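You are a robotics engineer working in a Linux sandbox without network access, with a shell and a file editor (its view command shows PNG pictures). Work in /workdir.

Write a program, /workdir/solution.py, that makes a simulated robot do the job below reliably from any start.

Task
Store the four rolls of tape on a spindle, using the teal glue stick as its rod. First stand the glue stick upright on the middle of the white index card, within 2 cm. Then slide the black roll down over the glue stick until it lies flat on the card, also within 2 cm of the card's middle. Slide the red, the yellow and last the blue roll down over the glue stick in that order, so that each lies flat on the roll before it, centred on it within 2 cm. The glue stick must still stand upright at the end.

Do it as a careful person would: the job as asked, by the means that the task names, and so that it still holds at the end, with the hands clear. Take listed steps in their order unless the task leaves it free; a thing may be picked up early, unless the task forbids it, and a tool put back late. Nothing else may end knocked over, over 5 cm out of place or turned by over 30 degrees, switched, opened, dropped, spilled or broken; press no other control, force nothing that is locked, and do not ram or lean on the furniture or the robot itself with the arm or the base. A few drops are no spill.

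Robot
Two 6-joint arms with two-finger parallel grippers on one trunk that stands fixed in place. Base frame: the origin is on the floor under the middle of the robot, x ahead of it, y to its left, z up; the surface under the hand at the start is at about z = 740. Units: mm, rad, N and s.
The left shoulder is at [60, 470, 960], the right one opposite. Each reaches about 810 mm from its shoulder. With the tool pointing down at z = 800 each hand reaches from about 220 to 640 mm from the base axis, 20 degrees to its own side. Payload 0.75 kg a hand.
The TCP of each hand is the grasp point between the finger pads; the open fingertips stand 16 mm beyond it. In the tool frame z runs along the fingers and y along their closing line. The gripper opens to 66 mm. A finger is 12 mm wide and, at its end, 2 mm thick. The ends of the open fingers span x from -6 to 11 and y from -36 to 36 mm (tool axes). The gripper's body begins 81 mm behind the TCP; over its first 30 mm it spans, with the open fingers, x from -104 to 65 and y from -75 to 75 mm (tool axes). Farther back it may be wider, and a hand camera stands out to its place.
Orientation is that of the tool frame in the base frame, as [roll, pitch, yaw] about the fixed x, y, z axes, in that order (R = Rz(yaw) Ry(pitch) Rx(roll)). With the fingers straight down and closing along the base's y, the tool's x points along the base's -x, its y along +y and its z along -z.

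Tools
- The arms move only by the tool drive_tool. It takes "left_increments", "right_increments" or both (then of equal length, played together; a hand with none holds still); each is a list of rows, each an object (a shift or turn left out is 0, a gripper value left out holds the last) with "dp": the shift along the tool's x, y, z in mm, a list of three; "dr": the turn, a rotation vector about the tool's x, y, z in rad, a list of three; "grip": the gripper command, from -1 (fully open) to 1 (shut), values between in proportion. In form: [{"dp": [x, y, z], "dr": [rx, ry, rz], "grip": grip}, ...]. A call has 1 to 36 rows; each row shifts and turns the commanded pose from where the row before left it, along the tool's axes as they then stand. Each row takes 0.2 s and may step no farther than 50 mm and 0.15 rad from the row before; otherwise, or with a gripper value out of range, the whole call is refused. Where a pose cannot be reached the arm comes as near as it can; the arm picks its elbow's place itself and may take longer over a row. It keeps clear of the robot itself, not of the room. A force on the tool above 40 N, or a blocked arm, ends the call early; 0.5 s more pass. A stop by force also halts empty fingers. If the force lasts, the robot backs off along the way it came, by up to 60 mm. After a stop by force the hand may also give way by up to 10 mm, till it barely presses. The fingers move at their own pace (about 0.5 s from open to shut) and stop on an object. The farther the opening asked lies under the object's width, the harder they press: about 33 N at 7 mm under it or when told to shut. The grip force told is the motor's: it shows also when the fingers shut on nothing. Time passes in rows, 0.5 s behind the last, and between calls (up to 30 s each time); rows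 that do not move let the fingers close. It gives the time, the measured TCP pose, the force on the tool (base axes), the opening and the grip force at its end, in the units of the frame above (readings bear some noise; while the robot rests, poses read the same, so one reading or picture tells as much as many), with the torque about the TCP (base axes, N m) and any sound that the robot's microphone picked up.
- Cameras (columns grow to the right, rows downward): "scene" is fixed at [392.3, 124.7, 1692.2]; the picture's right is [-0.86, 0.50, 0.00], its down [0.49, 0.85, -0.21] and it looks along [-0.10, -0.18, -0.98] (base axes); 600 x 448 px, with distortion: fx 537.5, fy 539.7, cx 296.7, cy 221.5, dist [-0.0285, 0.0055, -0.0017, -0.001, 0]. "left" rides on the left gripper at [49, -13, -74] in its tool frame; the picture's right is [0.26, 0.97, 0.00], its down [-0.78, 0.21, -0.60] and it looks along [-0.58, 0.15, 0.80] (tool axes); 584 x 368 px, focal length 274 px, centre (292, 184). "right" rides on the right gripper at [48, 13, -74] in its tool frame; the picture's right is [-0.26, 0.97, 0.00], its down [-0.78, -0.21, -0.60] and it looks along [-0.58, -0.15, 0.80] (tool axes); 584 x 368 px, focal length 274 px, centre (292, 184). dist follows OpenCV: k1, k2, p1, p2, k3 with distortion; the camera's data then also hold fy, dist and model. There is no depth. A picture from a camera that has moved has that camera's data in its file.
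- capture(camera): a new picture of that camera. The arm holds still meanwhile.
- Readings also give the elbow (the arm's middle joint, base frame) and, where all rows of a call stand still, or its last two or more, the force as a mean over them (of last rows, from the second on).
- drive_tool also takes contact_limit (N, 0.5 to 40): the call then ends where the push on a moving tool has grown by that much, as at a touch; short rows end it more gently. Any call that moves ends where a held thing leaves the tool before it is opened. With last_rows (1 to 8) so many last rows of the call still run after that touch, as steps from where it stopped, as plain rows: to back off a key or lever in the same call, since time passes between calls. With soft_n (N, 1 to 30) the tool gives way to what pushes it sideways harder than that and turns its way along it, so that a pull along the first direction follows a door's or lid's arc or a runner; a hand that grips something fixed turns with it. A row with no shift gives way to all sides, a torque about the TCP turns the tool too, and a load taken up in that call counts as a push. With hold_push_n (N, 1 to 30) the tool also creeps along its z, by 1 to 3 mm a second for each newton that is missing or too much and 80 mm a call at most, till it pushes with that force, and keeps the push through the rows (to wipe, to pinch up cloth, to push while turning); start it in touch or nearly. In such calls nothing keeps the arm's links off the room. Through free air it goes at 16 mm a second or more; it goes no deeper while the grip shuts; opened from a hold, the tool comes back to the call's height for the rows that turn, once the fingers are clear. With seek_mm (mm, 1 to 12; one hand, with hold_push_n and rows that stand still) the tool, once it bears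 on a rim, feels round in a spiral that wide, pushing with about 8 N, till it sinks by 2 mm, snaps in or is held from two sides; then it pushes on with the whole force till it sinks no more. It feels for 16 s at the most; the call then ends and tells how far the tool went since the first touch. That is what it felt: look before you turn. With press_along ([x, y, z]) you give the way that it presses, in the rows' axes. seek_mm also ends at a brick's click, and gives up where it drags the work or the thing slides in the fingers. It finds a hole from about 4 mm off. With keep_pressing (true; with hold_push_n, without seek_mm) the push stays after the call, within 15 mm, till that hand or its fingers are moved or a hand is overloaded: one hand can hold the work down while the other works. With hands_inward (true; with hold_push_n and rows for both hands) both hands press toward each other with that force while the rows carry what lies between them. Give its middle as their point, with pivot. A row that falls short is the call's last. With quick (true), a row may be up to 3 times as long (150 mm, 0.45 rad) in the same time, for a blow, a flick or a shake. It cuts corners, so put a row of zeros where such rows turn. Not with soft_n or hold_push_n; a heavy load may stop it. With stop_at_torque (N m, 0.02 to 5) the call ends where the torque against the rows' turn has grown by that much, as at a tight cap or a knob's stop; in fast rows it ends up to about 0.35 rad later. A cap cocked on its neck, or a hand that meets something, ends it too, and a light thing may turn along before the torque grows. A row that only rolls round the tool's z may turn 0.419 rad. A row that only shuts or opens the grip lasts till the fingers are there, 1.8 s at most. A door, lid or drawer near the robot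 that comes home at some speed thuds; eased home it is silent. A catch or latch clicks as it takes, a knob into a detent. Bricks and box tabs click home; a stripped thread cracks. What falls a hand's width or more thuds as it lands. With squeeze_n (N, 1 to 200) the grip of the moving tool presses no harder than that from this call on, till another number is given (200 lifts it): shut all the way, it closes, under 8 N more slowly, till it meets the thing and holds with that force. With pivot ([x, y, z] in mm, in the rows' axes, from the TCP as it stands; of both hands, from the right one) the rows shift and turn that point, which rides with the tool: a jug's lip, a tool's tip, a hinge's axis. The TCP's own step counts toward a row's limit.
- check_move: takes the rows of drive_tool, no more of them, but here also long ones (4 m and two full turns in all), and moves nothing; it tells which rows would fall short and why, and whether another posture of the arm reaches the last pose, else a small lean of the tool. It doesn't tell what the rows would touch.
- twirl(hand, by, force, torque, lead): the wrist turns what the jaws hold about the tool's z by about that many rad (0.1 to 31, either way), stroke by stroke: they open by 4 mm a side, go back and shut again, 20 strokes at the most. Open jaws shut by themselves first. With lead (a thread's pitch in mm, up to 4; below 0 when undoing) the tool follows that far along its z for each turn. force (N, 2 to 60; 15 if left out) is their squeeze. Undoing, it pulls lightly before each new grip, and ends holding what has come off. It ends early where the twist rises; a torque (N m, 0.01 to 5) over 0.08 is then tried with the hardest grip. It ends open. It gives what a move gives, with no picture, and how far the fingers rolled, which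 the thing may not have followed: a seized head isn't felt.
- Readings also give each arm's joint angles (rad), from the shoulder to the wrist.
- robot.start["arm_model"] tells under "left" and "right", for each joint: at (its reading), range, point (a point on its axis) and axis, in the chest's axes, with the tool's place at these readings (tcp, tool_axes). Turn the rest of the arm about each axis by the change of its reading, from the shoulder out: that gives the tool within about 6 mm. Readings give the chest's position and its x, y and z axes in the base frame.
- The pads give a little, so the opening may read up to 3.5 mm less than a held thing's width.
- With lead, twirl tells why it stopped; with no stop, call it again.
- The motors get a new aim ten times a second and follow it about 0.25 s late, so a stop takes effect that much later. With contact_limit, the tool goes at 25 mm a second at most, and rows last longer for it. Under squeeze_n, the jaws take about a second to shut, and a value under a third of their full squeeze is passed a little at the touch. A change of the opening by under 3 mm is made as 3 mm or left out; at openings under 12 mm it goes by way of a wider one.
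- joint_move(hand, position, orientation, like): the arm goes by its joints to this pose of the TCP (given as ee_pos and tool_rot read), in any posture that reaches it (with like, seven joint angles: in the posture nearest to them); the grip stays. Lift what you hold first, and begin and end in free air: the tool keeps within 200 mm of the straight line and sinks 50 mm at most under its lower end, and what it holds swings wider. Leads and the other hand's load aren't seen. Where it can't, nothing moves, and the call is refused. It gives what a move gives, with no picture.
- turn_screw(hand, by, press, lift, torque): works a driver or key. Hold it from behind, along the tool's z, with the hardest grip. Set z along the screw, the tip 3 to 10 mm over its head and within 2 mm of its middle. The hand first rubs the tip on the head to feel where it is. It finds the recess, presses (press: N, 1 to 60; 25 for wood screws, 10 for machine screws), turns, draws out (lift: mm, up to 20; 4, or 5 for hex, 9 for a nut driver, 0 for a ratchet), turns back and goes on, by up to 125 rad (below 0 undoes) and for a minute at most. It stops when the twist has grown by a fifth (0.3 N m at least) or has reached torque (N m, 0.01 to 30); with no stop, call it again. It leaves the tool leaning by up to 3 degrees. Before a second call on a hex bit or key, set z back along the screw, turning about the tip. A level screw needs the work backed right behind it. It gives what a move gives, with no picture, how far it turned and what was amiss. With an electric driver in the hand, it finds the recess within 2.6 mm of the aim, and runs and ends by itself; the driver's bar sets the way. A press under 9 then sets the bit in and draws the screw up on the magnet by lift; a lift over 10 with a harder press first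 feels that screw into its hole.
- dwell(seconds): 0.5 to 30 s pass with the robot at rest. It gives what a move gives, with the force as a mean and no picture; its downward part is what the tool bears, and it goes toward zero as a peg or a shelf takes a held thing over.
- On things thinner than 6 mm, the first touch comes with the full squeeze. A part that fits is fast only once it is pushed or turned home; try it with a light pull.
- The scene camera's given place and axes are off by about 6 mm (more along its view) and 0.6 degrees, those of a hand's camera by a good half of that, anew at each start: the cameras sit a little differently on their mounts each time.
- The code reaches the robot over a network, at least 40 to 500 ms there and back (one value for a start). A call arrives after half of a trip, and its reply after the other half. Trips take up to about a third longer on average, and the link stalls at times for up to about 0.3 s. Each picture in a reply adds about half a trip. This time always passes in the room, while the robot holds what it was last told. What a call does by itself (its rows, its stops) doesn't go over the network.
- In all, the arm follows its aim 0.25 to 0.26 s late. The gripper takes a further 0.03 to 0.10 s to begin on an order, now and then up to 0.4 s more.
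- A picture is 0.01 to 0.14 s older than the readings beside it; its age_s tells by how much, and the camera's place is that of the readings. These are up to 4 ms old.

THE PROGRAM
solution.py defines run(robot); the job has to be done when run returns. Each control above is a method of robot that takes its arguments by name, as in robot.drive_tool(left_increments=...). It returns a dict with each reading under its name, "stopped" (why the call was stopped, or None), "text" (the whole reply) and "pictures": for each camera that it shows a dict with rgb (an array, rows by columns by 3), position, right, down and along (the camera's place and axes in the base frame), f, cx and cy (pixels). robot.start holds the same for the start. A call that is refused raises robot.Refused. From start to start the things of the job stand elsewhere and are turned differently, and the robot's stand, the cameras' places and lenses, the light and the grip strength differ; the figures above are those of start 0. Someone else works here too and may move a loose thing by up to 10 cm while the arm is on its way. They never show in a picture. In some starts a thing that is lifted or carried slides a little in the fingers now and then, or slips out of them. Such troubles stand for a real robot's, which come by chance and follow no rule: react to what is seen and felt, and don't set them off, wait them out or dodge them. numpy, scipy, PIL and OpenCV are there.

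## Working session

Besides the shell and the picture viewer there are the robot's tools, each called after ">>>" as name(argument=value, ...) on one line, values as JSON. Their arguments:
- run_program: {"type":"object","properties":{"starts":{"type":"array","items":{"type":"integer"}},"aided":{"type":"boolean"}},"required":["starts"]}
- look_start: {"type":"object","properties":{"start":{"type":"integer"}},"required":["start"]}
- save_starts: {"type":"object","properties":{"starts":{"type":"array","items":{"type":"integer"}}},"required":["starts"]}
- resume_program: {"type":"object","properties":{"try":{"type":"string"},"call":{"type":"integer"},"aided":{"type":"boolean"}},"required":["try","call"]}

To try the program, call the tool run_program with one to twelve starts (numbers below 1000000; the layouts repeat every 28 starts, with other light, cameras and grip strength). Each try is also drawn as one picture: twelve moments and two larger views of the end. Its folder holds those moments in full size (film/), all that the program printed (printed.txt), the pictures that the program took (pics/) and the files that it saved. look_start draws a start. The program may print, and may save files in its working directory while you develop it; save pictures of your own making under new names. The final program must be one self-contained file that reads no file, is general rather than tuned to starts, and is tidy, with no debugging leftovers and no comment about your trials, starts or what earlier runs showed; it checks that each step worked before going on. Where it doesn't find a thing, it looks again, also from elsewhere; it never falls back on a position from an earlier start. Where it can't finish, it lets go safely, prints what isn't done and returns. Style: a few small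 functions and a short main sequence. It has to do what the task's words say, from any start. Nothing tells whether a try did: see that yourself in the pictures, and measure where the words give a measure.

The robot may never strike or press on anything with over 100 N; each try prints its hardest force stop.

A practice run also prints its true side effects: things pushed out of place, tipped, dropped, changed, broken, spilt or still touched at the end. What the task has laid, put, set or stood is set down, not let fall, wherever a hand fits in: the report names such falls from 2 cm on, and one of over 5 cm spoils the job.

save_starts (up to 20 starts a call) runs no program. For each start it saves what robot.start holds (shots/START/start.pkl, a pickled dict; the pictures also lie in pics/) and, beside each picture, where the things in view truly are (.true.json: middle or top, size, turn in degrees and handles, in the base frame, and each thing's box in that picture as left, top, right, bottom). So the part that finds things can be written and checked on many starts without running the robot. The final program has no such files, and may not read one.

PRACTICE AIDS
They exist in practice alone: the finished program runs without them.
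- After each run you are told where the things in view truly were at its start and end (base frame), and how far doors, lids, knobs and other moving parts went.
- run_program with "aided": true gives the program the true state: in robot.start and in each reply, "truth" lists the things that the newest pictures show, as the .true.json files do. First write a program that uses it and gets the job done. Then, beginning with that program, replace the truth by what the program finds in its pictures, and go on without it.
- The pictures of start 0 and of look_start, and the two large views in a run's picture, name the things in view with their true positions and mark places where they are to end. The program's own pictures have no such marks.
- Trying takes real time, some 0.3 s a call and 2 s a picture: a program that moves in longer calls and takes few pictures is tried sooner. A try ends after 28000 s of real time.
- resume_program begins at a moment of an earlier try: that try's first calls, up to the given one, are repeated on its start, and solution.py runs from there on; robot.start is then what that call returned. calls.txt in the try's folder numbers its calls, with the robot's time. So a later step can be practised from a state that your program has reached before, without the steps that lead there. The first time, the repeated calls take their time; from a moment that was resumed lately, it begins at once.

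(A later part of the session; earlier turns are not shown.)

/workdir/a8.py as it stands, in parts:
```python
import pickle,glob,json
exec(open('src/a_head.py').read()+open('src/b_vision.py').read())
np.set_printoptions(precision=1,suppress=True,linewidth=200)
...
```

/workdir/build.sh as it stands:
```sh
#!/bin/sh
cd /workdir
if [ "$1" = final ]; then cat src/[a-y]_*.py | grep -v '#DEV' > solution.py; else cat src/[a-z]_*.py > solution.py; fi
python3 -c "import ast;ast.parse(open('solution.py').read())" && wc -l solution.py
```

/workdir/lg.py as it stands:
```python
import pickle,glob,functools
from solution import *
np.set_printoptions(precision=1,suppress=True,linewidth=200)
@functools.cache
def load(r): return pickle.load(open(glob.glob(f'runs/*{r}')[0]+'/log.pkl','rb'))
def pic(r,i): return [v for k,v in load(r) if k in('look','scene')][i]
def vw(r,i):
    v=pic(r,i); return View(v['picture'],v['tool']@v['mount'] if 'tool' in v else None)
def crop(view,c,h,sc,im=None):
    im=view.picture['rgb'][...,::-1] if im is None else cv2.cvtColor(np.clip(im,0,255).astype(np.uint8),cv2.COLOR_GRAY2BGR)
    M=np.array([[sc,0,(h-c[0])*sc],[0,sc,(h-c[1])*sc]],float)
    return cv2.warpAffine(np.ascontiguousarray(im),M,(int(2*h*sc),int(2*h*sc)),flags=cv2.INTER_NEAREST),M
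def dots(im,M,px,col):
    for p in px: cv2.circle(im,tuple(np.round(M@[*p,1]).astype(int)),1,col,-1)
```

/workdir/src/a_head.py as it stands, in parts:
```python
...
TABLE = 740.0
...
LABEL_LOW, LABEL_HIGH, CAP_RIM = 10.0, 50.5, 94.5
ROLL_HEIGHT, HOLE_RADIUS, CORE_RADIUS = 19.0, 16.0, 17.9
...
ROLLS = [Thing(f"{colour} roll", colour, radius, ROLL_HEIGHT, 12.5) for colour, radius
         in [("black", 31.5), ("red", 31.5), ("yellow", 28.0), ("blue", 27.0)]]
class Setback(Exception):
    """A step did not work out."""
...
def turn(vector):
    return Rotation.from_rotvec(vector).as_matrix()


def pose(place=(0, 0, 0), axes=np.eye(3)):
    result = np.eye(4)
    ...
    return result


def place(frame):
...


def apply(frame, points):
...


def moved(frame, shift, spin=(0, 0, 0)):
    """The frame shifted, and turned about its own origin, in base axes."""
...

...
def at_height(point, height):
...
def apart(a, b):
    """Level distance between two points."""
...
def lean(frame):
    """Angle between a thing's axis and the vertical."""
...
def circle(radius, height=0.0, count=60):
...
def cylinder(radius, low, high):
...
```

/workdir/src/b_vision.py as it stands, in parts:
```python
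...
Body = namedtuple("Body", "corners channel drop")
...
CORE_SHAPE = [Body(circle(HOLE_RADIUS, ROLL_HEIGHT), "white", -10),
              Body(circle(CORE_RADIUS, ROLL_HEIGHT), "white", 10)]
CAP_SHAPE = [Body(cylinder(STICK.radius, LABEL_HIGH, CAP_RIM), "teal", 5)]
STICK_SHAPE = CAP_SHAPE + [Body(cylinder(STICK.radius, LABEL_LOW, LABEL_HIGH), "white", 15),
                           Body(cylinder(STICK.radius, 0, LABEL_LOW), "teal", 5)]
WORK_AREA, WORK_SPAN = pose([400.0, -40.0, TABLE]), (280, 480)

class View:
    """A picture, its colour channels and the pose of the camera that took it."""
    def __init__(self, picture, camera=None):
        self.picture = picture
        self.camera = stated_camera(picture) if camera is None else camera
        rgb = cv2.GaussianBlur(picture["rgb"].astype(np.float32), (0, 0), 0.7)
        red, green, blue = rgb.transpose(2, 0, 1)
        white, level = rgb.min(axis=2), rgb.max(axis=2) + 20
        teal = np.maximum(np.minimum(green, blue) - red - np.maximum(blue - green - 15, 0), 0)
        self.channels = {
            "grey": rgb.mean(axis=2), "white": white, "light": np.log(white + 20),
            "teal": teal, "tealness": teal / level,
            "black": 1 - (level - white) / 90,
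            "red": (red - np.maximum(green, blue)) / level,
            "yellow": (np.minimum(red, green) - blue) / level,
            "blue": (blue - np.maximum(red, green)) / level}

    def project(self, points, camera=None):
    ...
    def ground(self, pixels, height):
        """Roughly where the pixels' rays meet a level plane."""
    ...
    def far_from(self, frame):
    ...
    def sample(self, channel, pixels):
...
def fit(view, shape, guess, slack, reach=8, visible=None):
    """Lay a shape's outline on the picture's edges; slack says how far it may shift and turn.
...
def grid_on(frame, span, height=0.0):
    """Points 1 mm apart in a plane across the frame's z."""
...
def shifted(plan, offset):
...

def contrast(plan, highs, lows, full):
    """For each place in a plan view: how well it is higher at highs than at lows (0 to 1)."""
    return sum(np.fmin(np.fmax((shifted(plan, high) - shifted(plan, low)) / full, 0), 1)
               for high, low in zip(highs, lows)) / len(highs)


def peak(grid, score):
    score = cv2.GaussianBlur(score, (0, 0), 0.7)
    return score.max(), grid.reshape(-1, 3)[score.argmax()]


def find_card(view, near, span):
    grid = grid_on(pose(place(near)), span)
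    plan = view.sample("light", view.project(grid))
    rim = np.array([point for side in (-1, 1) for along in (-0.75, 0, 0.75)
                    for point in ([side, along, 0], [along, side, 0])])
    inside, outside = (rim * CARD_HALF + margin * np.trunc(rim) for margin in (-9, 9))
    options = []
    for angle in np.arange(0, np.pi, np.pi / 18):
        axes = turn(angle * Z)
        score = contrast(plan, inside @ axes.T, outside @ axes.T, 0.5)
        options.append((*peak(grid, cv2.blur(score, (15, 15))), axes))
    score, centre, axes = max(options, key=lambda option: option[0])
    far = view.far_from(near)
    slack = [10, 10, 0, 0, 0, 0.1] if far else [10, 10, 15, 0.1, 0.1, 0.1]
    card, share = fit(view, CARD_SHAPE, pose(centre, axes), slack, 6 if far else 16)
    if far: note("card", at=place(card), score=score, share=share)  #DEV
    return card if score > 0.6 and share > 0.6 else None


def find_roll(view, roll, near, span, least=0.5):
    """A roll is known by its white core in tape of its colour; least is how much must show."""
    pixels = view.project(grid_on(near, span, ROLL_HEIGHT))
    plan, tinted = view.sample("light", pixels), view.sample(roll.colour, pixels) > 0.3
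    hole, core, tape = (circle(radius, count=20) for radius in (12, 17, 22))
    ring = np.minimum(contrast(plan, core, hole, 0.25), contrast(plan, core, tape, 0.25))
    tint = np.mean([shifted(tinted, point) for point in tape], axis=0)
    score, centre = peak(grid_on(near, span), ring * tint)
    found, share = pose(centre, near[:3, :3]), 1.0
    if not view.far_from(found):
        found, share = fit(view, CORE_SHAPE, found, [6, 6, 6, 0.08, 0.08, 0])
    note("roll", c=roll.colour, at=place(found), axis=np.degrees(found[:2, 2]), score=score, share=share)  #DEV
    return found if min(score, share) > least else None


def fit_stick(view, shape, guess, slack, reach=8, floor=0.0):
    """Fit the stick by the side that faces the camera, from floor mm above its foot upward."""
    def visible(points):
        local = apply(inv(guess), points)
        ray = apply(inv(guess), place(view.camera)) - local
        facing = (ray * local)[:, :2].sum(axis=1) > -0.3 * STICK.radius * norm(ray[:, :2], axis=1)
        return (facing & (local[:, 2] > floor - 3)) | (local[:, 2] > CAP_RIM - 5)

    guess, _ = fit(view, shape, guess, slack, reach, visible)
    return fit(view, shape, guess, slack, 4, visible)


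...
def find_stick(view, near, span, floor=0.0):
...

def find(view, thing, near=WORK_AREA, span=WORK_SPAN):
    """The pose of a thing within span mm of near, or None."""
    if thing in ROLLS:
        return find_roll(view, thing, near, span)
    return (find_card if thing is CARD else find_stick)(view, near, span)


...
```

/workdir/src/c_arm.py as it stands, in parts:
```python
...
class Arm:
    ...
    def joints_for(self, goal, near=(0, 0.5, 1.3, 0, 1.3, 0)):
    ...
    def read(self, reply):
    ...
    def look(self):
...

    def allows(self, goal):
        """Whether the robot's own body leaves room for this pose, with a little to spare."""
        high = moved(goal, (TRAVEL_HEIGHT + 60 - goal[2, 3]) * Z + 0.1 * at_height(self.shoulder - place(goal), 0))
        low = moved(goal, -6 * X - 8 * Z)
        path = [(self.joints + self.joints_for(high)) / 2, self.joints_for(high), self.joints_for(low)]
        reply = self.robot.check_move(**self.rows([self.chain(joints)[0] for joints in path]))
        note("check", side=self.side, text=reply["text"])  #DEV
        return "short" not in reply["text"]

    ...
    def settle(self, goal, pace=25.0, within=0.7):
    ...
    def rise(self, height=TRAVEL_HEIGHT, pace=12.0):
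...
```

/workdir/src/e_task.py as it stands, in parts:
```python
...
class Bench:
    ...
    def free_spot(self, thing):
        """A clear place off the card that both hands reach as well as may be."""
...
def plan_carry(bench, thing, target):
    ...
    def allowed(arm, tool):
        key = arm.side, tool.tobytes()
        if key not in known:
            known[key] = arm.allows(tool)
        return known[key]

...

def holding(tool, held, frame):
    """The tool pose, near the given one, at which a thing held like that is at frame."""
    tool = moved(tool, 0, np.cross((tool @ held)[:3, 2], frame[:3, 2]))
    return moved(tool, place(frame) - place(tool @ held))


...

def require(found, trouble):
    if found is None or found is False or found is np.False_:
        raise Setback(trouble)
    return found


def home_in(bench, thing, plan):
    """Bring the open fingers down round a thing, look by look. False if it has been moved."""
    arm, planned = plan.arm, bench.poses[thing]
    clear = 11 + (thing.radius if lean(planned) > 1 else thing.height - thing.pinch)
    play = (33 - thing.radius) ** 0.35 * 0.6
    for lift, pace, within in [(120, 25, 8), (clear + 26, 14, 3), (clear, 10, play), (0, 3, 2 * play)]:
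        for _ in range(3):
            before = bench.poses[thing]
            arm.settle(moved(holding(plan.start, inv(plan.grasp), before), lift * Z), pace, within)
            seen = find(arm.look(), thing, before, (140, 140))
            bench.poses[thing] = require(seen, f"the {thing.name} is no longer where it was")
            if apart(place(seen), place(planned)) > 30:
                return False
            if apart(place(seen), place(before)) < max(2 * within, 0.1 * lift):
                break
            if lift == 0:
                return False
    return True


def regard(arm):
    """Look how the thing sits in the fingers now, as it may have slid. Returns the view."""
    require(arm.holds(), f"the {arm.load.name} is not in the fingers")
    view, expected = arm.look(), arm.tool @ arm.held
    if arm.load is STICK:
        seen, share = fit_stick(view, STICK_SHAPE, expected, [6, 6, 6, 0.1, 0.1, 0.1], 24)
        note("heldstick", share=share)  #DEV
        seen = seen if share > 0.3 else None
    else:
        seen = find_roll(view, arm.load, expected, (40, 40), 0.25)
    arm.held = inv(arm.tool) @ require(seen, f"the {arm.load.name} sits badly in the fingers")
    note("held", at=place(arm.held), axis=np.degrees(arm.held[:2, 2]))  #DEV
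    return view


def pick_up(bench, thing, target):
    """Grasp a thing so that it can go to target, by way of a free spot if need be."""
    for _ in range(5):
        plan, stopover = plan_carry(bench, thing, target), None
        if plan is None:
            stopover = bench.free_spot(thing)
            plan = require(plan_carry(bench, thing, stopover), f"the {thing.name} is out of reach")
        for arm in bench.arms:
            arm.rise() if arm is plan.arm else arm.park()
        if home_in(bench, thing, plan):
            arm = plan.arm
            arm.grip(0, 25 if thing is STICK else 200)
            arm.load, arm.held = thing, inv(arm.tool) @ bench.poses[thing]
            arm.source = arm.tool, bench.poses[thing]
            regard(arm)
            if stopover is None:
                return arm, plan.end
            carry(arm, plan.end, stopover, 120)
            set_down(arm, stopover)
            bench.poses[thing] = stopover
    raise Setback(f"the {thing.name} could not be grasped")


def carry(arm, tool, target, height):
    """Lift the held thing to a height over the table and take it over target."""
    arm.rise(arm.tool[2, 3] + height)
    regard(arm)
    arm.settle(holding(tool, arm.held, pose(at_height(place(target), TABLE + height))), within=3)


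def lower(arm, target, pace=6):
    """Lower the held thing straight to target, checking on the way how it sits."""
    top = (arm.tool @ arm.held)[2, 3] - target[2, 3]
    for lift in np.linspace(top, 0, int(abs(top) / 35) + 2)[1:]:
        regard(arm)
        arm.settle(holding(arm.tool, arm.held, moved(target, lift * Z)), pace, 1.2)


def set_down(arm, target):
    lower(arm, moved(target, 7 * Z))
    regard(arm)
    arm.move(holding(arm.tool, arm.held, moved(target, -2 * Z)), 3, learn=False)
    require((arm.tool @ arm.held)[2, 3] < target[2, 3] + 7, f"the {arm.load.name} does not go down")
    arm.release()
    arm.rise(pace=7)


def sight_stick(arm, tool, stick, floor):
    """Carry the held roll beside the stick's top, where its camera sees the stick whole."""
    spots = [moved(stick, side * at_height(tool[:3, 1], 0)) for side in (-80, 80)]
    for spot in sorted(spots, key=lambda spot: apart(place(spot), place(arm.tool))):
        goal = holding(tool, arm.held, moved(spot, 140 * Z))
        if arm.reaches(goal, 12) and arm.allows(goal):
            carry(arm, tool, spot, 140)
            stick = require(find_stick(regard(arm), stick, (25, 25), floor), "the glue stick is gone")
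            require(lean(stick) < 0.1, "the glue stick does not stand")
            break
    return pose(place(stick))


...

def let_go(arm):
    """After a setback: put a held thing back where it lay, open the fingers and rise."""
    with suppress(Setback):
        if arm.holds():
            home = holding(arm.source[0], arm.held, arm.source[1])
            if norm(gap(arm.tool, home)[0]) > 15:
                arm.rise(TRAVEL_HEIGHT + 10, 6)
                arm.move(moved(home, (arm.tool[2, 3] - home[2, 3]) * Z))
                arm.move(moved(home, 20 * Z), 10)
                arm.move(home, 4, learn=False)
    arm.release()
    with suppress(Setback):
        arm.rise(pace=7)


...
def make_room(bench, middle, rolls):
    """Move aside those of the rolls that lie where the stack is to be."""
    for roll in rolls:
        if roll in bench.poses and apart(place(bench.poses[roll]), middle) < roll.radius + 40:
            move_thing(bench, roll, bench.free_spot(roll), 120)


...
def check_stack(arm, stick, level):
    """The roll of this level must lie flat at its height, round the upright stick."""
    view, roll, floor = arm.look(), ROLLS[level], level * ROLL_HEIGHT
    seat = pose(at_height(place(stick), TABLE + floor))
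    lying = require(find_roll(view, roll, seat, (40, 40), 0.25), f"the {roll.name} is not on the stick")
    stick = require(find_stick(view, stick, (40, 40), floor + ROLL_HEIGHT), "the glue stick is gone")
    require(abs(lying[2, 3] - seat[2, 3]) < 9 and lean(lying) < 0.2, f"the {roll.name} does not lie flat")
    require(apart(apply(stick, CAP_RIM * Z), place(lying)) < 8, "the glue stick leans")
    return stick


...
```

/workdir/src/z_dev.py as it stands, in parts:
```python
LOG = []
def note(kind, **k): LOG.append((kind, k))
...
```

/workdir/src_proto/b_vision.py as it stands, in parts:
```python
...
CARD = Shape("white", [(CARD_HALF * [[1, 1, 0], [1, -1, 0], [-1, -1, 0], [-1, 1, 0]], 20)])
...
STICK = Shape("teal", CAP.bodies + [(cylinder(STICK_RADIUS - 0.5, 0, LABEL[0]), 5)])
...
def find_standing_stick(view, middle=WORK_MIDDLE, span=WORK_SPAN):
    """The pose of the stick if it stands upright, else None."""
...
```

View /workdir/pics/h.png

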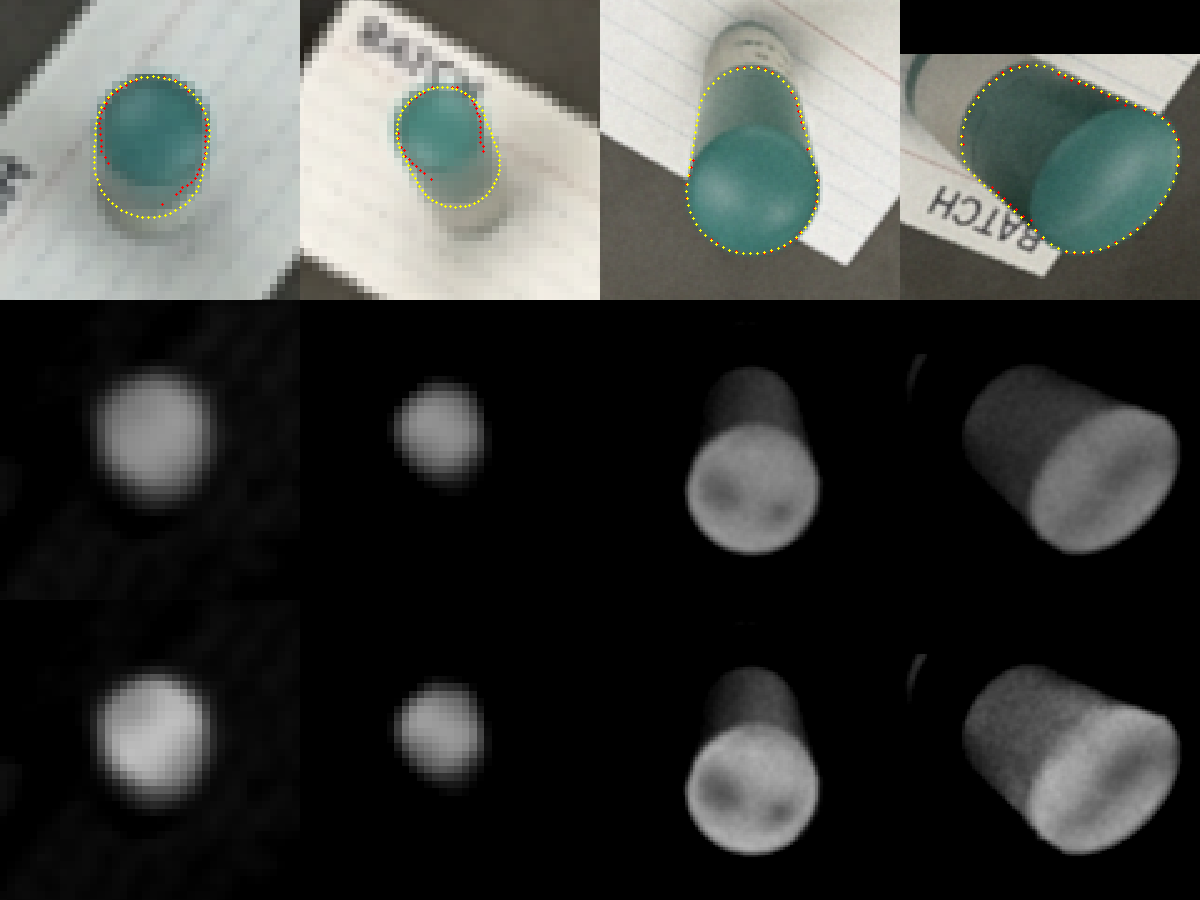

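```bash
cd /workdir && python3 - <<'E'
s=open('src/b_vision.py').read()
s=s.replace('''CAP_SHAPE = [Body(cylinder(STICK.radius, LABEL_HIGH, CAP_RIM), "teal", 5)]
STICK_SHAPE = CAP_SHAPE + [Body(cylinder(STICK.radius, LABEL_LOW, LABEL_HIGH), "white", 15),
                           Body(cylinder(STICK.radius, 0, LABEL_LOW), "teal", 5)]
''','''TOP_SHAPE = [Body(circle(STICK.radius, CAP_RIM), "teal", 4)]
STICK_SHAPE = [Body(cylinder(STICK.radius, LABEL_HIGH, CAP_RIM), "teal", 4),
               Body(cylinder(STICK.radius, LABEL_LOW, LABEL_HIGH), "white", 15),
               Body(cylinder(STICK.radius, 0, LABEL_LOW), "teal", 4)]
''')
a=s.index("def contrast"); b=s.index("def peak")
s=s[:a]+'''def contrast(plan, full, highs, *lows):
    """For each place in a plan view: how well it is higher at highs than at all lows (0 to 1)."""
    total = 0
    for high, *beside in zip(highs, *lows):
        step = shifted(plan, high) - np.max([shifted(plan, low) for low in beside], axis=0)
        total = total + np.fmin(np.fmax(step / full, 0), 1)
    return total / len(highs)


def coverage(mask, points):
    return np.mean([shifted(mask, point) for point in points], axis=0)


'''+s[b:]
s=s.replace("contrast(plan, inside @ axes.T, outside @ axes.T, 0.5)","contrast(plan, 0.5, inside @ axes.T, outside @ axes.T)")
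s=s.replace('''    ring = np.minimum(contrast(plan, core, hole, 0.25), contrast(plan, core, tape, 0.25))
    tint = np.mean([shifted(tinted, point) for point in tape], axis=0)
    score, centre = peak(grid_on(near, span), ring * tint)
''','''    ring = contrast(plan, 0.2, core, hole, tape) * coverage(tinted, tape)
    score, centre = peak(grid_on(near, span), ring)
''')
a=s.index("def fit_stick"); b=s.index("def find(view")
s=s[:a]+'''def find_standing_stick(view, near, span):
    """The stick is known by its top, as its glossy sides mirror what is around them."""
    upright = pose(place(near))
    pixels = view.project(grid_on(upright, span, CAP_RIM))
    plan, tinted = view.sample("teal", pixels), view.sample("tealness", pixels) > 0.15
    inside, outside = (circle(radius, count=20) for radius in (9, 16))
    disc = contrast(plan, 15, inside, outside) * coverage(tinted, inside)
    score, centre = peak(grid_on(upright, span), cv2.blur(disc, (5, 5)))
    stick, share = fit(view, TOP_SHAPE, pose(centre), [4, 4, 0, 0, 0, 0], 4 if view.far_from(near) else 8)
    note("stick", at=place(stick), score=score, share=share)  #DEV
    return stick if score > 0.6 and share > 0.5 else None


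def fit_stick(view, guess, slack, reach):
    """Fit the whole stick by the side that faces the camera."""
    def visible(points):
        local = apply(inv(guess), points)
        ray = apply(inv(guess), place(view.camera)) - local
        facing = (ray * local)[:, :2].sum(axis=1) > -0.3 * STICK.radius * apart(ray, 0)
        return facing | (local[:, 2] > CAP_RIM - 5)

    guess, _ = fit(view, STICK_SHAPE, guess, slack, reach, visible)
    return fit(view, STICK_SHAPE, guess, slack, 4, visible)


def find_lying_stick(view, near, span):
    """Try the stick, either way round, along each teal patch of the cap's size."""
    options = [(None, 0.65)]
    _, labels = cv2.connectedComponents((view.channels["tealness"] > 0.15).astype(np.uint8))
    for label in 1 + np.flatnonzero(np.bincount(labels.ravel())[1:] > 100):
        patch = view.ground(np.argwhere(labels == label)[:, ::-1], TABLE + STICK.radius)
        spreads, axes = np.linalg.eigh(np.cov(patch.T))
        middle, (width, length) = patch.mean(axis=0), np.sqrt(12 * np.abs(spreads[1:]))
        if 14 < width < 38 and 30 < length < 75 and (np.abs(middle - place(near))[:2] < span).all():
            for way in (axes[:, 2], -axes[:, 2]):
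                foot = middle - (LABEL_HIGH + CAP_RIM) / 2 * way
                guess = pose(foot, np.c_[-Z, np.cross(Z, way), way])
                options.append(fit_stick(view, guess, [10, 10, 1, 0, 0, 0.2], 4 if view.far_from(guess) else 12))
    if len(options) > 1: note("lying", o=[(place(f).round(1), f[:2, 2].round(2), round(float(s), 2)) for f, s in options[1:]])  #DEV
    return max(options, key=lambda option: option[1])[0]


'''+s[b:]
s=s.replace('''    return (find_card if thing is CARD else find_stick)(view, near, span)''','''    if thing is CARD:
        return find_card(view, near, span)
    lying = find_lying_stick(view, near, span)
    return find_standing_stick(view, pose(at_height(place(near), TABLE)), span) if lying is None else lying''')
open('src/b_vision.py','w').write(s)
E
./build.sh; cat > t6.py <<'E'
from lg import *
import sys
for r in sys.argv[1:]:
    n=-1;seen=set();o=[]
    for k,v in load(r):
        if k in('look','scene'): n+=1; kind=k
        if k=='stick' and n not in seen and n<75:
            seen.add(n); LOG.clear(); view=vw(r,n)
            f=find(view,STICK) if kind=='scene' else find(view,STICK,pose(at_height(place(pic(r,n)['tool']),740)),(140,140))
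            D=dict(LOG); s=D.get('stick')
            o.append('%s%d:%s%s'%(kind[0],n,'' if s is None else '%.2f/%.2f%s'%(s['score'],s['share'],s['at'][:2]), ' L%.2f'%max(c for a,b,c in D['lying']['o']) if 'lying' in D else ''))
    print(r,'  '.join(o))
E
python3 t6.py 008_start0 008_start4 008_start5 008_start6 ; sed -i "s/else str.*/else ''/" t1.py; python3 t1.py
```

```text
946 solution.py
008_start0 s15:1.00/1.00[469.1  96.1]  l16:0.99/0.93[473.2  94.5] L0.22  l17:0.98/0.93[473.6  94.4] L0.19  l18:0.97/0.90[473.5  94.1] L0.16  l19:0.91/0.81[473.5  93.9]  s25:0.97/1.00[313.3  17.7]  l26:0.99/1.00[313.3  16.6] L0.22  l27:0.99/1.00[313.5  16.5] L0.16  l28:0.99/1.00[313.4  16.3] L0.10  l29:0.88/0.56[313.9  15.5]  s35:0.96/1.00[312.4  17.1]  s36:0.96/1.00[312.3  17. ]  s37:0.96/1.00[312.4  17.1]  l44:0.99/1.00[313.3  15.7] L0.14  s52:0.96/1.00[312.2  17.1]  s53:0.97/1.00[312.4  17.2]  l60:0.99/1.00[312.8  16.2] L0.14  s68:0.96/1.00[312.3  17. ]  s69:0.96/1.00[312.3  16.9]
008_start4 s15:0.99/0.93[467.3  94.6] L0.29  l16:0.99/0.93[467.7  94.6] L0.22  l17:0.99/0.93[467.6  94.3] L0.23  l18:0.95/0.89[467.6  94.4] L0.16  l19:0.91/0.57[466.4  94.1]  s24:0.93/1.00[334.6  46.9] L0.29  s25:0.93/1.00[334.6  46.9] L0.29  s26:0.93/1.00[334.5  46.9] L0.29  l35:0.92/1.00[335.6  47.6] L0.23  s44:0.93/1.00[334.5  46.9] L0.29  s45:0.93/1.00[334.6  46.9] L0.29  s51:0.93/1.00[334.5  47. ] L0.29  s52:0.93/1.00[334.5  47. ] L0.29  l59:0.97/1.00[335.9  46.8] L0.20  s60:0.93/1.00[334.6  46.9] L0.29  s61:0.93/1.00[334.5  47. ] L0.30  l68:0.97/0.99[335.6  47.4] L0.19
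008_start5 s15:0.99/0.75[468.3 158.4] L0.24  l16:0.99/0.92[466.6 157.6] L0.21  l17:0.96/0.89[466.2 157.8] L0.16  l18:0.92/0.88[466.2 157.6] L0.17  l19:0.87/0.47[464.9 157.5]  s25:0.84/1.00[298.1  26. ]  l26:0.14/0.18[290.2   0.5]  l27:0.00/0.00[ 200.2 -228.3]  l28:0.98/1.00[298.   26.4]  s29:0.84/1.00[298.  26.]  l30:0.15/0.18[291.3   0.2]  l31:0.00/0.00[ 199.2 -228.6]  l32:0.98/0.97[298.2  26.8]  s33:0.83/1.00[298.   26.1]  s35:0.83/1.00[297.9  26.1]  l36:0.96/1.00[298.9  25.5] L0.09  l37:0.97/1.00[298.7  25.2] L0.21  l38:0.97/1.00[298.8  25.1] L0.15  s39:0.82/1.00[298.  26.]  l40:0.96/1.00[298.9  25.4] L0.18  l41:0.97/1.00[298.8  25.1] L0.13  s42:0.82/1.00[298.   26.1]  l43:0.14/0.31[301.   4.]  l44:0.00/0.00[ 199.5 -229. ]  l45:0.98/0.99[298.   26.7]  s46:0.81/1.00[298.   25.9]  s48:0.83/1.00[298.1  26.1]  l49:0.96/1.00[298.8  25.6] L0.11  l50:0.96/1.00[298.8  25.4] L0.23  l51:0.97/1.00[298.9  24.8] L0.17  l52:0.97/1.00[298.6  25.2] L0.11  l53:0.86/0.69[298.7  25.7]  s59:0.83/1.00[298.7  25.5]  l60:0.96/1.00[299.4  24.8] L0.13  l61:0.97/1.00[299.2  24.8] L0.22  l62:0.97/1.00[299.3  24.7] L0.15
008_start6 s14:0.97/1.00[422.  143.7]  l15:0.99/0.92[423.3 139.9] L0.24  l16:0.94/0.86[423.4 140.3] L0.22  l17:0.92/0.86[422.9 140.1] L0.16  l18:0.90/0.62[422.4 140.8]  s24:0.89/1.00[326.3  90. ]  s25:0.89/1.00[326.4  90.2]  l26:0.96/1.00[326.8  88.4] L0.13  l27:0.97/1.00[327.   87.8] L0.27  l28:0.97/1.00[326.4  88.5] L0.19  l29:0.96/0.93[326.9  88.2] L0.12  l30:0.87/0.74[326.6  88.4]  s36:0.88/1.00[325.8  90.2]  s37:0.89/1.00[325.9  90.1]  l44:0.94/0.79[326.1  88.6] L0.21  s51:0.88/1.00[325.8  90.2]  s52:0.88/1.00[325.8  90.1]  l59:0.93/0.78[326.   88.9] L0.20  s66:0.88/1.00[325.9  90.2]  s67:0.88/1.00[325.8  90.2]  l74:0.95/0.82[326.2  88.5] L0.20
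 0    5(0.83)   3(0.98)   4(0.99)   6(0.98) ---(0.36)   4(1.00) 1.4
 1   14(1.00)  14(0.99) ---(0.22)  14(0.97)  13(0.99)  13(0.93) 1.4
 2    3(0.97)   6(0.97)   7(0.61)   5(0.98)   3(0.99) ---(0.70) 1.4
 3    6(0.98)   6(1.00)   5(0.99)   5(0.93)   8(0.99)   6(0.97) 1.5
 4    6(0.95)   6(1.00)   7(0.99)   7(0.96)   6(1.00)   5(0.98) 1.7
 5    8(0.95)   7(0.99)   6(1.00)   8(0.96)  10(0.99)   8(0.98) 1.5
 6  ---(0.54)   8(0.99)  10(0.99)  11(0.98)   8(1.00) ---(0.36) 1.3
 7    6(1.00)   5(0.99)   6(0.89)   5(0.99)   6(0.99)   6(0.98) 1.5
 8   12(0.94)  12(0.74)  13(0.99)  15(0.93)  11(0.52)  11(0.98) 1.7
 9  ---(0.59)   2(0.99)   2(0.99)   2(0.97) ---(0.20)   2(0.97) 1.4
10    3(0.99)   2(0.99)   1(0.99)   1(0.99)   4(0.98)   3(1.00) 1.7
11    8(0.96)  10(0.99)  10(0.99)   9(0.98)   8(0.99)   9(0.99) 2.0
12    9(0.95)  11(0.67)   9(0.99)   8(0.98)  12(0.99)  12(0.84) 1.9
13   11(0.95)  11(0.99)  12(0.99)  11(0.98)  11(1.00)  11(0.87) 2.2
14   12(0.99)  13(1.00)  14(0.99)  13(0.97)  11(0.98)  11(0.81) 2.0
15    9(0.99)  10(0.99)  10(0.99)   9(1.00)   7(1.00)   8(0.96) 1.9
16    3(0.96)   4(1.00)   6(0.99)   5(0.92)   2(0.51)   2(0.99) 1.6
17   14(0.87)  16(0.99)  17(0.99)  16(0.62)  13(1.00)  13(0.98) 2.1
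```

```bash
cd /workdir && python3 - <<'E'
s=open('src/e_task.py').read()
def rep(a,b,new):
    global s
    i=s.index(a); j=s.index(b,i); s=s[:i]+new+s[j:]
rep("def home_in","def regard",'''def home_in(bench, thing, plan):
    """Bring the open fingers down round a thing, look by look. False if it has been moved."""
    def goal():
        return holding(plan.start, inv(plan.grasp), bench.poses[thing])

    arm, planned = plan.arm, bench.poses[thing]
    clear = 11 + (thing.radius if lean(planned) > 1 else thing.height - thing.pinch)
    play = min(0.45 * (33 - thing.radius), 1.5)
    for back, pace, within in [(100, 25, 10), (25, 14, 4), (0, 10, play)]:
        for _ in range(3):
            before = bench.poses[thing]
            arm.settle(backed(moved(goal(), clear * Z), back), pace, within)
            seen = find(arm.look(), thing, before, (140, 140))
            bench.poses[thing] = require(seen, f"the {thing.name} is no longer where it was")
            if apart(place(seen), place(planned)) > 30:
                return False
            if apart(place(seen), place(before)) < 2 * within:
                break
    arm.settle(goal(), clear / 5, 2)
    return True


''')
s=s.replace("fit_stick(view, STICK_SHAPE, expected,","fit_stick(view, expected,")
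s=s.replace('''def holding(tool''','''def backed(tool, distance):
    """The tool drawn back along its fingers, which keeps what is between them in view."""
    return tool @ pose(-distance * Z)


def holding(tool''')
s=s.replace('''    arm.rise(arm.tool[2, 3] + height)
    regard(arm)
    arm.settle(holding(tool, arm.held, pose(at_height(place(target), TABLE + height))), within=3)''','''    goal = holding(tool, arm.held, pose(at_height(place(target), TABLE + height)))
    arm.rise(goal[2, 3])
    arm.settle(goal, within=4)''')
rep("def sight_stick","def let_go",'''def sight_stick(arm, tool, stick):
    """Carry the held roll to either side of the stick and cross the lines of sight to its top."""
    top = apply(stick, CAP_RIM * Z)
    rows, sums = [0.4 * Z], [0.4 * top[2]]
    spots = [moved(stick, side * at_height(tool[:3, 1], 0) - 60 * at_height(tool[:3, 2], 0))
             for side in (-75, 75)]
    for spot in sorted(spots, key=lambda spot: apart(place(spot), place(arm.tool))):
        if arm.allows(holding(tool, arm.held, moved(spot, CARRY_HEIGHT * Z))):
            carry(arm, tool, spot, CARRY_HEIGHT)
            view = regard(arm)
            seen = find_standing_stick(view, stick, (45, 45))
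            if seen is not None:
                ray = apply(seen, CAP_RIM * Z) - place(view.camera)
                across = np.eye(3) - np.outer(ray, ray) / (ray @ ray)
                rows, sums = [*rows, *across], [*sums, *across @ place(view.camera)]
    require(len(rows) > 1, "the glue stick is no longer where it was")
    top = np.linalg.lstsq(rows, sums, rcond=None)[0]
    note("sight", n=len(rows) // 3, at=top - CAP_RIM * Z)  #DEV
    return pose(top - CAP_RIM * Z)


def thread(arm, tool, stick):
    """Slip the held roll over the stick's top. Returns the stick as it then shows in the hole."""
    arm.settle(holding(tool, arm.held, moved(stick, (STICK.height + 28) * Z)), 15, 3)
    for _ in range(3):
        arm.settle(holding(tool, arm.held, moved(stick, (STICK.height + 6) * Z)), 5)
        regard(arm)
        if apart(place(arm.tool @ arm.held), place(stick)) < 1.5:
            arm.settle(holding(tool, arm.held, moved(stick, (CAP_RIM - ROLL_HEIGHT) * Z)), 4, 1.5)
            stick = find_standing_stick(regard(arm), stick, (25, 25))
            if stick is not None: note("entry", off=(place(stick) - place(arm.tool @ arm.held))[:2])  #DEV
            return require(stick, "the glue stick does not show in the roll's hole")
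    raise Setback(f"the {arm.load.name} does not line up with the glue stick")


''')
s=s.replace('''    for lift in np.linspace(top, 0, int(abs(top) / 35) + 2)[1:]:
        regard(arm)
        arm.settle(holding(arm.tool, arm.held, moved(target, lift * Z)), pace, 1.2)
''','''    for lift in np.linspace(top, 0, int(abs(top) / 40) + 2)[1:]:
        arm.settle(holding(arm.tool, arm.held, moved(target, lift * Z)), pace, 1.5)
        regard(arm)
''').replace('''    lower(arm, moved(target, 7 * Z))
    regard(arm)
''','''    lower(arm, moved(target, 8 * Z))
''')
s=s.replace("find_stick(view, stick, (40, 40), floor + ROLL_HEIGHT)","find_standing_stick(view, stick, (60, 60))").replace("sight_stick(arm, tool, stick, floor)","sight_stick(arm, tool, stick)")
s=s.replace("def require(",'''CARRY_HEIGHT = 140.0


def require(''').replace("stopover, 120)","stopover, CARRY_HEIGHT)").replace("bench.free_spot(roll), 120)","bench.free_spot(roll), CARRY_HEIGHT)")
s=s.replace("known[key] = arm.allows(tool)","known[key] = arm.allows(backed(moved(tool, 20 * Z), 100), tool)")
open('src/e_task.py','w').write(s)
s=open('src/c_arm.py').read()
rep("    def allows","        reply = self.robot.check_move",'''    def allows(self, *goals):
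        """Whether its reach and the robot's own body let the arm take these poses in turn."""
        inward = at_height(0.1 * (self.shoulder - place(goals[0])), TABLE + 210 - goals[0][2, 3])
        high = self.joints_for(moved(goals[0], inward))
        path = [(self.joints + high) / 2, high]
        path += [self.joints_for(moved(goal, -6 * X - 8 * Z)) for goal in goals]
''')
open('src/c_arm.py','w').write(s)
E
./build.sh; cat > t7.py <<'E'
from lg import *
for r,i in (('008_start0',51),('008_start0',67),('008_start0',50),('008_start4',43),('008_start4',75),('007_start1',34),('007_start2',34),('007_start3',34)):
    v=vw(r,i); t=pic(r,i)['tool']; f=find_roll(v,ROLLS[0],pose(apply(t,np.array([3,0,22]))),(40,40),.25); print(LOG[-1])
E
python3 t7.py
```

```text
957 solution.py
('roll', {'c': 'black', 'at': array([322.8,  26.5, 754.5]), 'axis': array([3. , 2.3]), 'score': np.float64(0.3484349488857237), 'share': np.float64(0.2777777777777778)})
('roll', {'c': 'black', 'at': array([323.3,  27. , 754.8]), 'axis': array([2.4, 1.8]), 'score': np.float64(0.321735989208078), 'share': np.float64(0.2847222222222222)})
('roll', {'c': 'black', 'at': array([312.4,  15.3, 771.6]), 'axis': array([0.2, 0.4]), 'score': np.float64(0.5092449340284273), 'share': np.float64(0.625)})
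('roll', {'c': 'black', 'at': array([370.9,  35.8, 744. ]), 'axis': array([-3.6,  1.6]), 'score': np.float64(0.3632641691111446), 'share': np.float64(0.1527777777777778)})
('roll', {'c': 'black', 'at': array([367.8,  36.7, 739.7]), 'axis': array([1.3, 2.7]), 'score': np.float64(0.3834404889309099), 'share': np.float64(0.11805555555555555)})
('roll', {'c': 'black', 'at': array([315.2, -52.7, 752.7]), 'axis': array([3.1, 3.2]), 'score': np.float64(0.33312093444257257), 'share': np.float64(0.2638888888888889)})
('roll', {'c': 'black', 'at': array([290.1, -69.5, 747.7]), 'axis': array([0.7, 1.1]), 'score': np.float64(0.3354104271533884), 'share': np.float64(0.7222222222222222)})
('roll', {'c': 'black', 'at': array([242.6, -93.2, 750. ]), 'axis': array([ 1.6, -3.1]), 'score': np.float64(0.2823478941062082), 'share': np.float64(0.09027777777777778)})
```

```bash
cd /workdir && python3 - <<'E'
s=open('src/b_vision.py').read()
def rep(a,b,new):
    global s
    i=s.index(a); j=s.index(b,i); s=s[:i]+new+s[j:]
rep("def find_roll","def find_standing",'''def find_roll(view, roll, near, span):
    """A roll is known by its white core in tape of its colour."""
    pixels = view.project(grid_on(near, span, ROLL_HEIGHT))
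    plan, tinted = view.sample("light", pixels), view.sample(roll.colour, pixels) > 0.3
    hole, core, tape = (circle(radius, count=20) for radius in (13, 17, 21.5))
    ring = contrast(plan, 0.25, core, hole, tape) * coverage(tinted, tape)
    score, centre = peak(grid_on(near, span), ring)
    found = pose(centre, near[:3, :3])
    if view.far_from(found):
        note("roll", c=roll.colour, at=place(found), score=score)  #DEV
        return found if score > 0.5 else None
    found, share = best(fit(view, CORE_SHAPE, guess, [6, 6, 6, 0.08, 0.08, 0], 10)
                        for guess in (found, near))
    note("roll", c=roll.colour, at=place(found), axis=np.degrees(found[:2, 2]), score=score, share=share)  #DEV
    return found if score > 0.1 and share > 0.4 else None


''')
s=s.replace('''def peak(grid''','''def best(options):
    """The option whose last entry is the highest."""
    return max(options, key=lambda option: option[-1])


def peak(grid''')
s=s.replace("return max(options, key=lambda option: option[1])[0]","return best(options)[0]")
s=s.replace("return score.max(), grid.reshape(-1, 3)[score.argmax()]","return grid.reshape(-1, 3)[score.argmax()], score.max()").replace("score, centre = peak","centre, score = peak")
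s=s.replace("options.append((*peak(grid, cv2.blur(score, (15, 15))), axes))","options.append((axes, *peak(grid, cv2.blur(score, (15, 15)))))").replace("score, centre, axes = max(options, key=lambda option: option[0])","axes, centre, score = best(options)")
s=s.replace('''"black": 1 - (level - white) / 90,''','''"black": 1 - np.maximum((level - white) / 60, level / 190),''')
open('src/b_vision.py','w').write(s)
E
./build.sh; python3 t7.py; python3 t1.py | cut -c1-24 | tr '\n' ' '; cat > t8.py <<'E'
from lg import *
import json
for i in range(18):
    s=pickle.load(open(f'shots/{i}/start.pkl','rb')); o=[]
    for cam in ('scene','right'):
        v=View(s['pictures'][cam]); f=find(v,ROLLS[0])
        if f is not None:
            p=v.project(apply(f,circle(23,19))).round().astype(int); p=p[(p[:,1]>=0)&(p[:,1]<368)]; c=v.picture['rgb'][p[:,1],p[:,0]]; o.append((np.median(c,0),np.percentile(c.max(1),90)))
    print(i,o)
E
python3 t8.py | sed 's/array//g; s/np.float64//g'
```

```text
965 solution.py
 0    5(0.83)   3(0.90)   1   14(1.00)  14(0.95)   2    3(0.97)   6(0.83)   3    6(0.98)   6(0.95)   4    6(0.95)   6(0.97)   5    8(0.95)   7(0.94)   6  ---(0.54)   8(0.93)   7    6(1.00)   5(0.94)   8   12(0.94)  12(0.69)   9  ---(0.59)   2(0.95)  10    3(0.99)   2(0.96)  11    8(0.96)   9(0.91)  12    9(0.95)  11(0.63)  13   11(0.95)  11(0.94)  14   12(0.99)  13(0.96)  15    9(0.99)  10(0.96)  16    3(0.96)   4(0.96)  17   14(0.87)  16(0.92)  0 [(([41., 42., 42.]), (46.1)), (([45., 45., 45.]), (50.0))]
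1 [(([41., 40., 38.]), (45.0))]
2 [(([43., 38., 33.]), (47.0)), (([34., 32., 28.]), (40.0))]
3 [(([37.5, 34.5, 31. ]), (41.1))]
4 [(([38., 36., 34.]), (42.0)), (([49., 48., 44.]), (56.0))]
5 [(([40., 37., 34.]), (44.1))]
6 [(([43., 41., 39.]), (48.1))]
7 [(([35., 35., 33.]), (40.1)), (([46., 43., 40.]), (51.0))]
8 [(([38.5, 38. , 34. ]), (53.0)), (([51., 48., 44.]), (57.0))]
9 [(([43. , 43. , 39.5]), (47.1)), (([37. , 35.5, 32.5]), (40.0))]
10 [(([53., 56., 54.]), (62.0))]
11 [(([50. , 51.5, 52. ]), (58.1)), (([23. , 24.5, 24. ]), (29.0))]
12 [(([37. , 34. , 30.5]), (49.1)), (([33.5, 32.5, 30. ]), (38.1))]
13 [(([41. , 38. , 34.5]), (44.0))]
14 [(([38., 35., 31.]), (42.1))]
15 [(([38., 37., 35.]), (45.0))]
16 [(([33. , 31.5, 29.5]), (37.0)), (([40., 38., 36.]), (44.0))]
17 [(([49., 50., 48.]), (53.1)), (([63., 63., 61.]), (68.1))]Traceback (most recent call last):
  File "/workdir/t7.py", line 3, in <module>
    v=vw(r,i); t=pic(r,i)['tool']; f=find_roll(v,ROLLS[0],pose(apply(t,np.array([3,0,22]))),(40,40),.25); print(LOG[-1])
                                     ~~~~~~~~~^^^^^^^^^^^^^^^^^^^^^^^^^^^^^^^^^^^^^^^^^^^^^^^^^^^^^^^^^^
TypeError: find_roll() takes 4 positional arguments but 5 were given
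```

```bash
cd /workdir && sed -i 's/(13, 17, 21.5)/(12.5, 17, 22)/' src/b_vision.py && sed -i 's/, (40, 40), 0.25)/, (40, 40))/' src/e_task.py && sed -i 's/,.25); print/); print/' t7.py && ./build.sh && python3 t7.py | sed 's/array//g; s/np.float64//g'
```

```text
965 solution.py
('roll', {'c': 'black', 'at': ([313.2,  16.6, 747.9]), 'axis': ([0.9, 0.6]), 'score': (0.2111338486504642), 'share': (0.7152777777777778)})
('roll', {'c': 'black', 'at': ([313.3,  16.7, 748.7]), 'axis': ([-0.5, -0.3]), 'score': (0.24723593531866733), 'share': (0.7013888888888888)})
('roll', {'c': 'black', 'at': ([312.5,  15.3, 771.6]), 'axis': ([0.1, 0.4]), 'score': (0.3533222470528208), 'share': (0.625)})
('roll', {'c': 'black', 'at': ([335.7,  46.6, 746.1]), 'axis': ([0.3, 0.6]), 'score': (0.21240651177138242), 'share': (0.6875)})
('roll', {'c': 'black', 'at': ([336. ,  46.9, 745.3]), 'axis': ([0.2, 0.3]), 'score': (0.2028489389321372), 'share': (0.6875)})
('roll', {'c': 'black', 'at': ([307. , -61.7, 747.8]), 'axis': ([ 0. , -0.1]), 'score': (0.20825544321781336), 'share': (0.6736111111111112)})
('roll', {'c': 'black', 'at': ([290.1, -69.6, 747.7]), 'axis': ([0.8, 1.2]), 'score': (0.27626507511034465), 'share': (0.7222222222222222)})
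('roll', {'c': 'black', 'at': ([261.2, -95.2, 748. ]), 'axis': ([0. , 0.5]), 'score': (0.23266688362426216), 'share': (0.6944444444444444)})
```

>>> run_program(starts=[5,6], aided=true)

```text
start 5: the program ran to its end; ended at 432 s after 145 calls; force stops 0; side effects: none; picture: runs/009_start5/film.png
truly, at the start (base frame, mm): glue stick middle [470.0, 150.0, 781.0], turned -90.0 degrees; index card middle [302.0, 17.0, 740.0], turned 15.0 degrees; insulating tape roll middle [484.0, -8.0, 749.0], turned -158.0 degrees; insulating tape roll middle [495.0, -158.0, 749.0], turned 86.0 degrees; insulating tape roll middle [382.0, -100.0, 749.0], turned 27.0 degrees; insulating tape roll middle [401.0, 250.0, 749.0], turned -1.0 degrees; glue stick cap middle [470.0, 150.0, 820.0], turned -90.0 degrees; large gear wheel middle [595.0, 209.0, 825.0], turned -90.0 degrees; large gear wheel middle [591.0, 255.0, 825.0], turned -90.0 degrees; large gear wheel middle [623.0, 234.0, 825.0], turned -90.0 degrees; five-hole strut middle [596.0, 325.0, 826.0], turned 10.0 degrees; five-hole strut middle [595.0, 341.0, 826.0], turned 7.0 degrees; five-hole strut middle [594.0, 357.0, 826.0], turned 4.0 degrees; three-hole strut middle [670.0, 336.0, 826.0], turned 103.0 degrees; kitchen scale tare button middle [578.0, -71.0, 759.0], slid to -0.0 (shut 0.0, open 2.0); four-hole strut middle [716.0, 205.0, 826.0], turned 2.0 degrees
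truly, at the end (base frame, mm): glue stick middle [302.0, 17.0, 781.0], turned -165.0 degrees; index card middle [302.0, 17.0, 740.0], turned 15.0 degrees; insulating tape roll middle [303.0, 14.0, 750.0], turned -171.0 degrees; insulating tape roll middle [495.0, -158.0, 749.0], turned 86.0 degrees; insulating tape roll middle [382.0, -100.0, 749.0], turned 27.0 degrees; insulating tape roll middle [401.0, 250.0, 749.0], turned -1.0 degrees; plastic bag middle [584.0, 476.0, 886.0]; large gear wheel middle [572.0, 515.0, 825.0], turned -90.0 degrees; five-hole strut middle [594.0, 357.0, 826.0], turned 4.0 degrees; five-hole strut middle [595.0, 341.0, 826.0], turned 7.0 degrees; five-hole strut middle [596.0, 325.0, 826.0], turned 10.0 degrees; dust cloth middle [593.0, -426.0, 741.0], its own corners [[497.0, -332.0, 741.0], [496.0, -519.0, 742.0], [682.0, -513.0, 744.0], [684.0, -326.0, 743.0]], 95% lying open; small model wheel middle [675.0, 497.0, 831.0], turned -90.0 degrees; large gear wheel middle [591.0, 255.0, 825.0], turned -90.0 degrees; sorting tray middle [677.0, 372.0, 840.0], turned -86.0 degrees; square axle middle [676.0, 349.0, 828.0], turned 121.0 degrees
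truly, parts that move: kitchen scale tare button slides from 0 (shut) to 2 (open) mm: -0 at the start, -0 to -0 on the way, -0 at the end; computer power button slides from 0 (shut) to 2 (open) mm: -0 at the start, -0 to -0 on the way, -0 at the end
setback: the black roll does not lie flat
setback: the black roll is out of reach
setback: the black roll is out of reach
setback: the black roll is out of reach
setback: the black roll is out of reach
Stopped, as the black roll is out of reach. Not done: slide the black roll on; slide the red roll on; slide the yellow roll on; slide the blue roll on

start 6: the program ran to its end; ended at 576 s after 234 calls; force stops 0; side effects: none; picture: runs/009_start6/film.png
truly, at the start (base frame, mm): glue stick middle [420.0, 150.0, 781.0], turned -90.0 degrees; index card middle [322.0, 97.0, 740.0], turned 20.0 degrees; insulating tape roll middle [363.0, -50.0, 749.0], turned -24.0 degrees; insulating tape roll middle [533.0, -205.0, 749.0], turned 153.0 degrees; insulating tape roll middle [239.0, -149.0, 749.0], turned 38.0 degrees; insulating tape roll middle [347.0, 212.0, 749.0], turned -156.0 degrees; glue stick cap middle [420.0, 150.0, 820.0], turned -90.0 degrees; kitchen scale tare button middle [528.0, -71.0, 759.0], slid to -0.0 (shut 0.0, open 2.0); large gear wheel middle [545.0, 209.0, 825.0], turned -90.0 degrees; large gear wheel middle [541.0, 255.0, 825.0], turned -90.0 degrees; kitchen scale middle [610.0, -10.0, 749.0], turned -86.0 degrees; large gear wheel middle [573.0, 234.0, 825.0], turned -90.0 degrees; five-hole strut middle [546.0, 325.0, 826.0], turned 10.0 degrees; five-hole strut middle [545.0, 341.0, 826.0], turned 7.0 degrees; five-hole strut middle [544.0, 357.0,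 826.0], turned 4.0 degrees; dust cloth middle [543.0, -426.0, 741.0], its own corners [[447.0, -332.0, 741.0], [446.0, -519.0, 742.0], [632.0, -513.0, 744.0], [634.0, -326.0, 743.0]], 95% lying open
truly, at the end (base frame, mm): glue stick middle [323.0, 97.0, 781.0], turned -150.0 degrees; index card middle [322.0, 97.0, 740.0], turned 20.0 degrees; insulating tape roll middle [324.0, 95.0, 750.0], turned -8.0 degrees; insulating tape roll middle [323.0, 96.0, 769.0], turned -178.0 degrees; insulating tape roll middle [323.0, 97.0, 788.0], turned -7.0 degrees; insulating tape roll middle [323.0, 98.0, 807.0], turned -156.0 degrees; computer power button middle [649.0, -450.0, 970.0], slid to -0.0 (shut 0.0, open 2.0); dust cloth middle [543.0, -426.0, 741.0], its own corners [[447.0, -332.0, 741.0], [446.0, -519.0, 742.0], [632.0, -513.0, 744.0], [634.0, -326.0, 743.0]], 95% lying open; sorting tray middle [627.0, 372.0, 840.0], turned -86.0 degrees; parts tub middle [627.0, 372.0, 805.0], turned -86.0 degrees; large gear wheel middle [545.0, 209.0, 825.0], turned -90.0 degrees; glue stick cap middle [323.0, 97.0, 820.0], turned -150.0 degrees
truly, parts that move: kitchen scale tare button slides from 0 (shut) to 2 (open) mm: -0 at the start, -0 to -0 on the way, -0 at the end; computer power button slides from 0 (shut) to 2 (open) mm: -0 at the start, -0 to -0 on the way, -0 at the end
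setback: the black roll is no longer where it was
```

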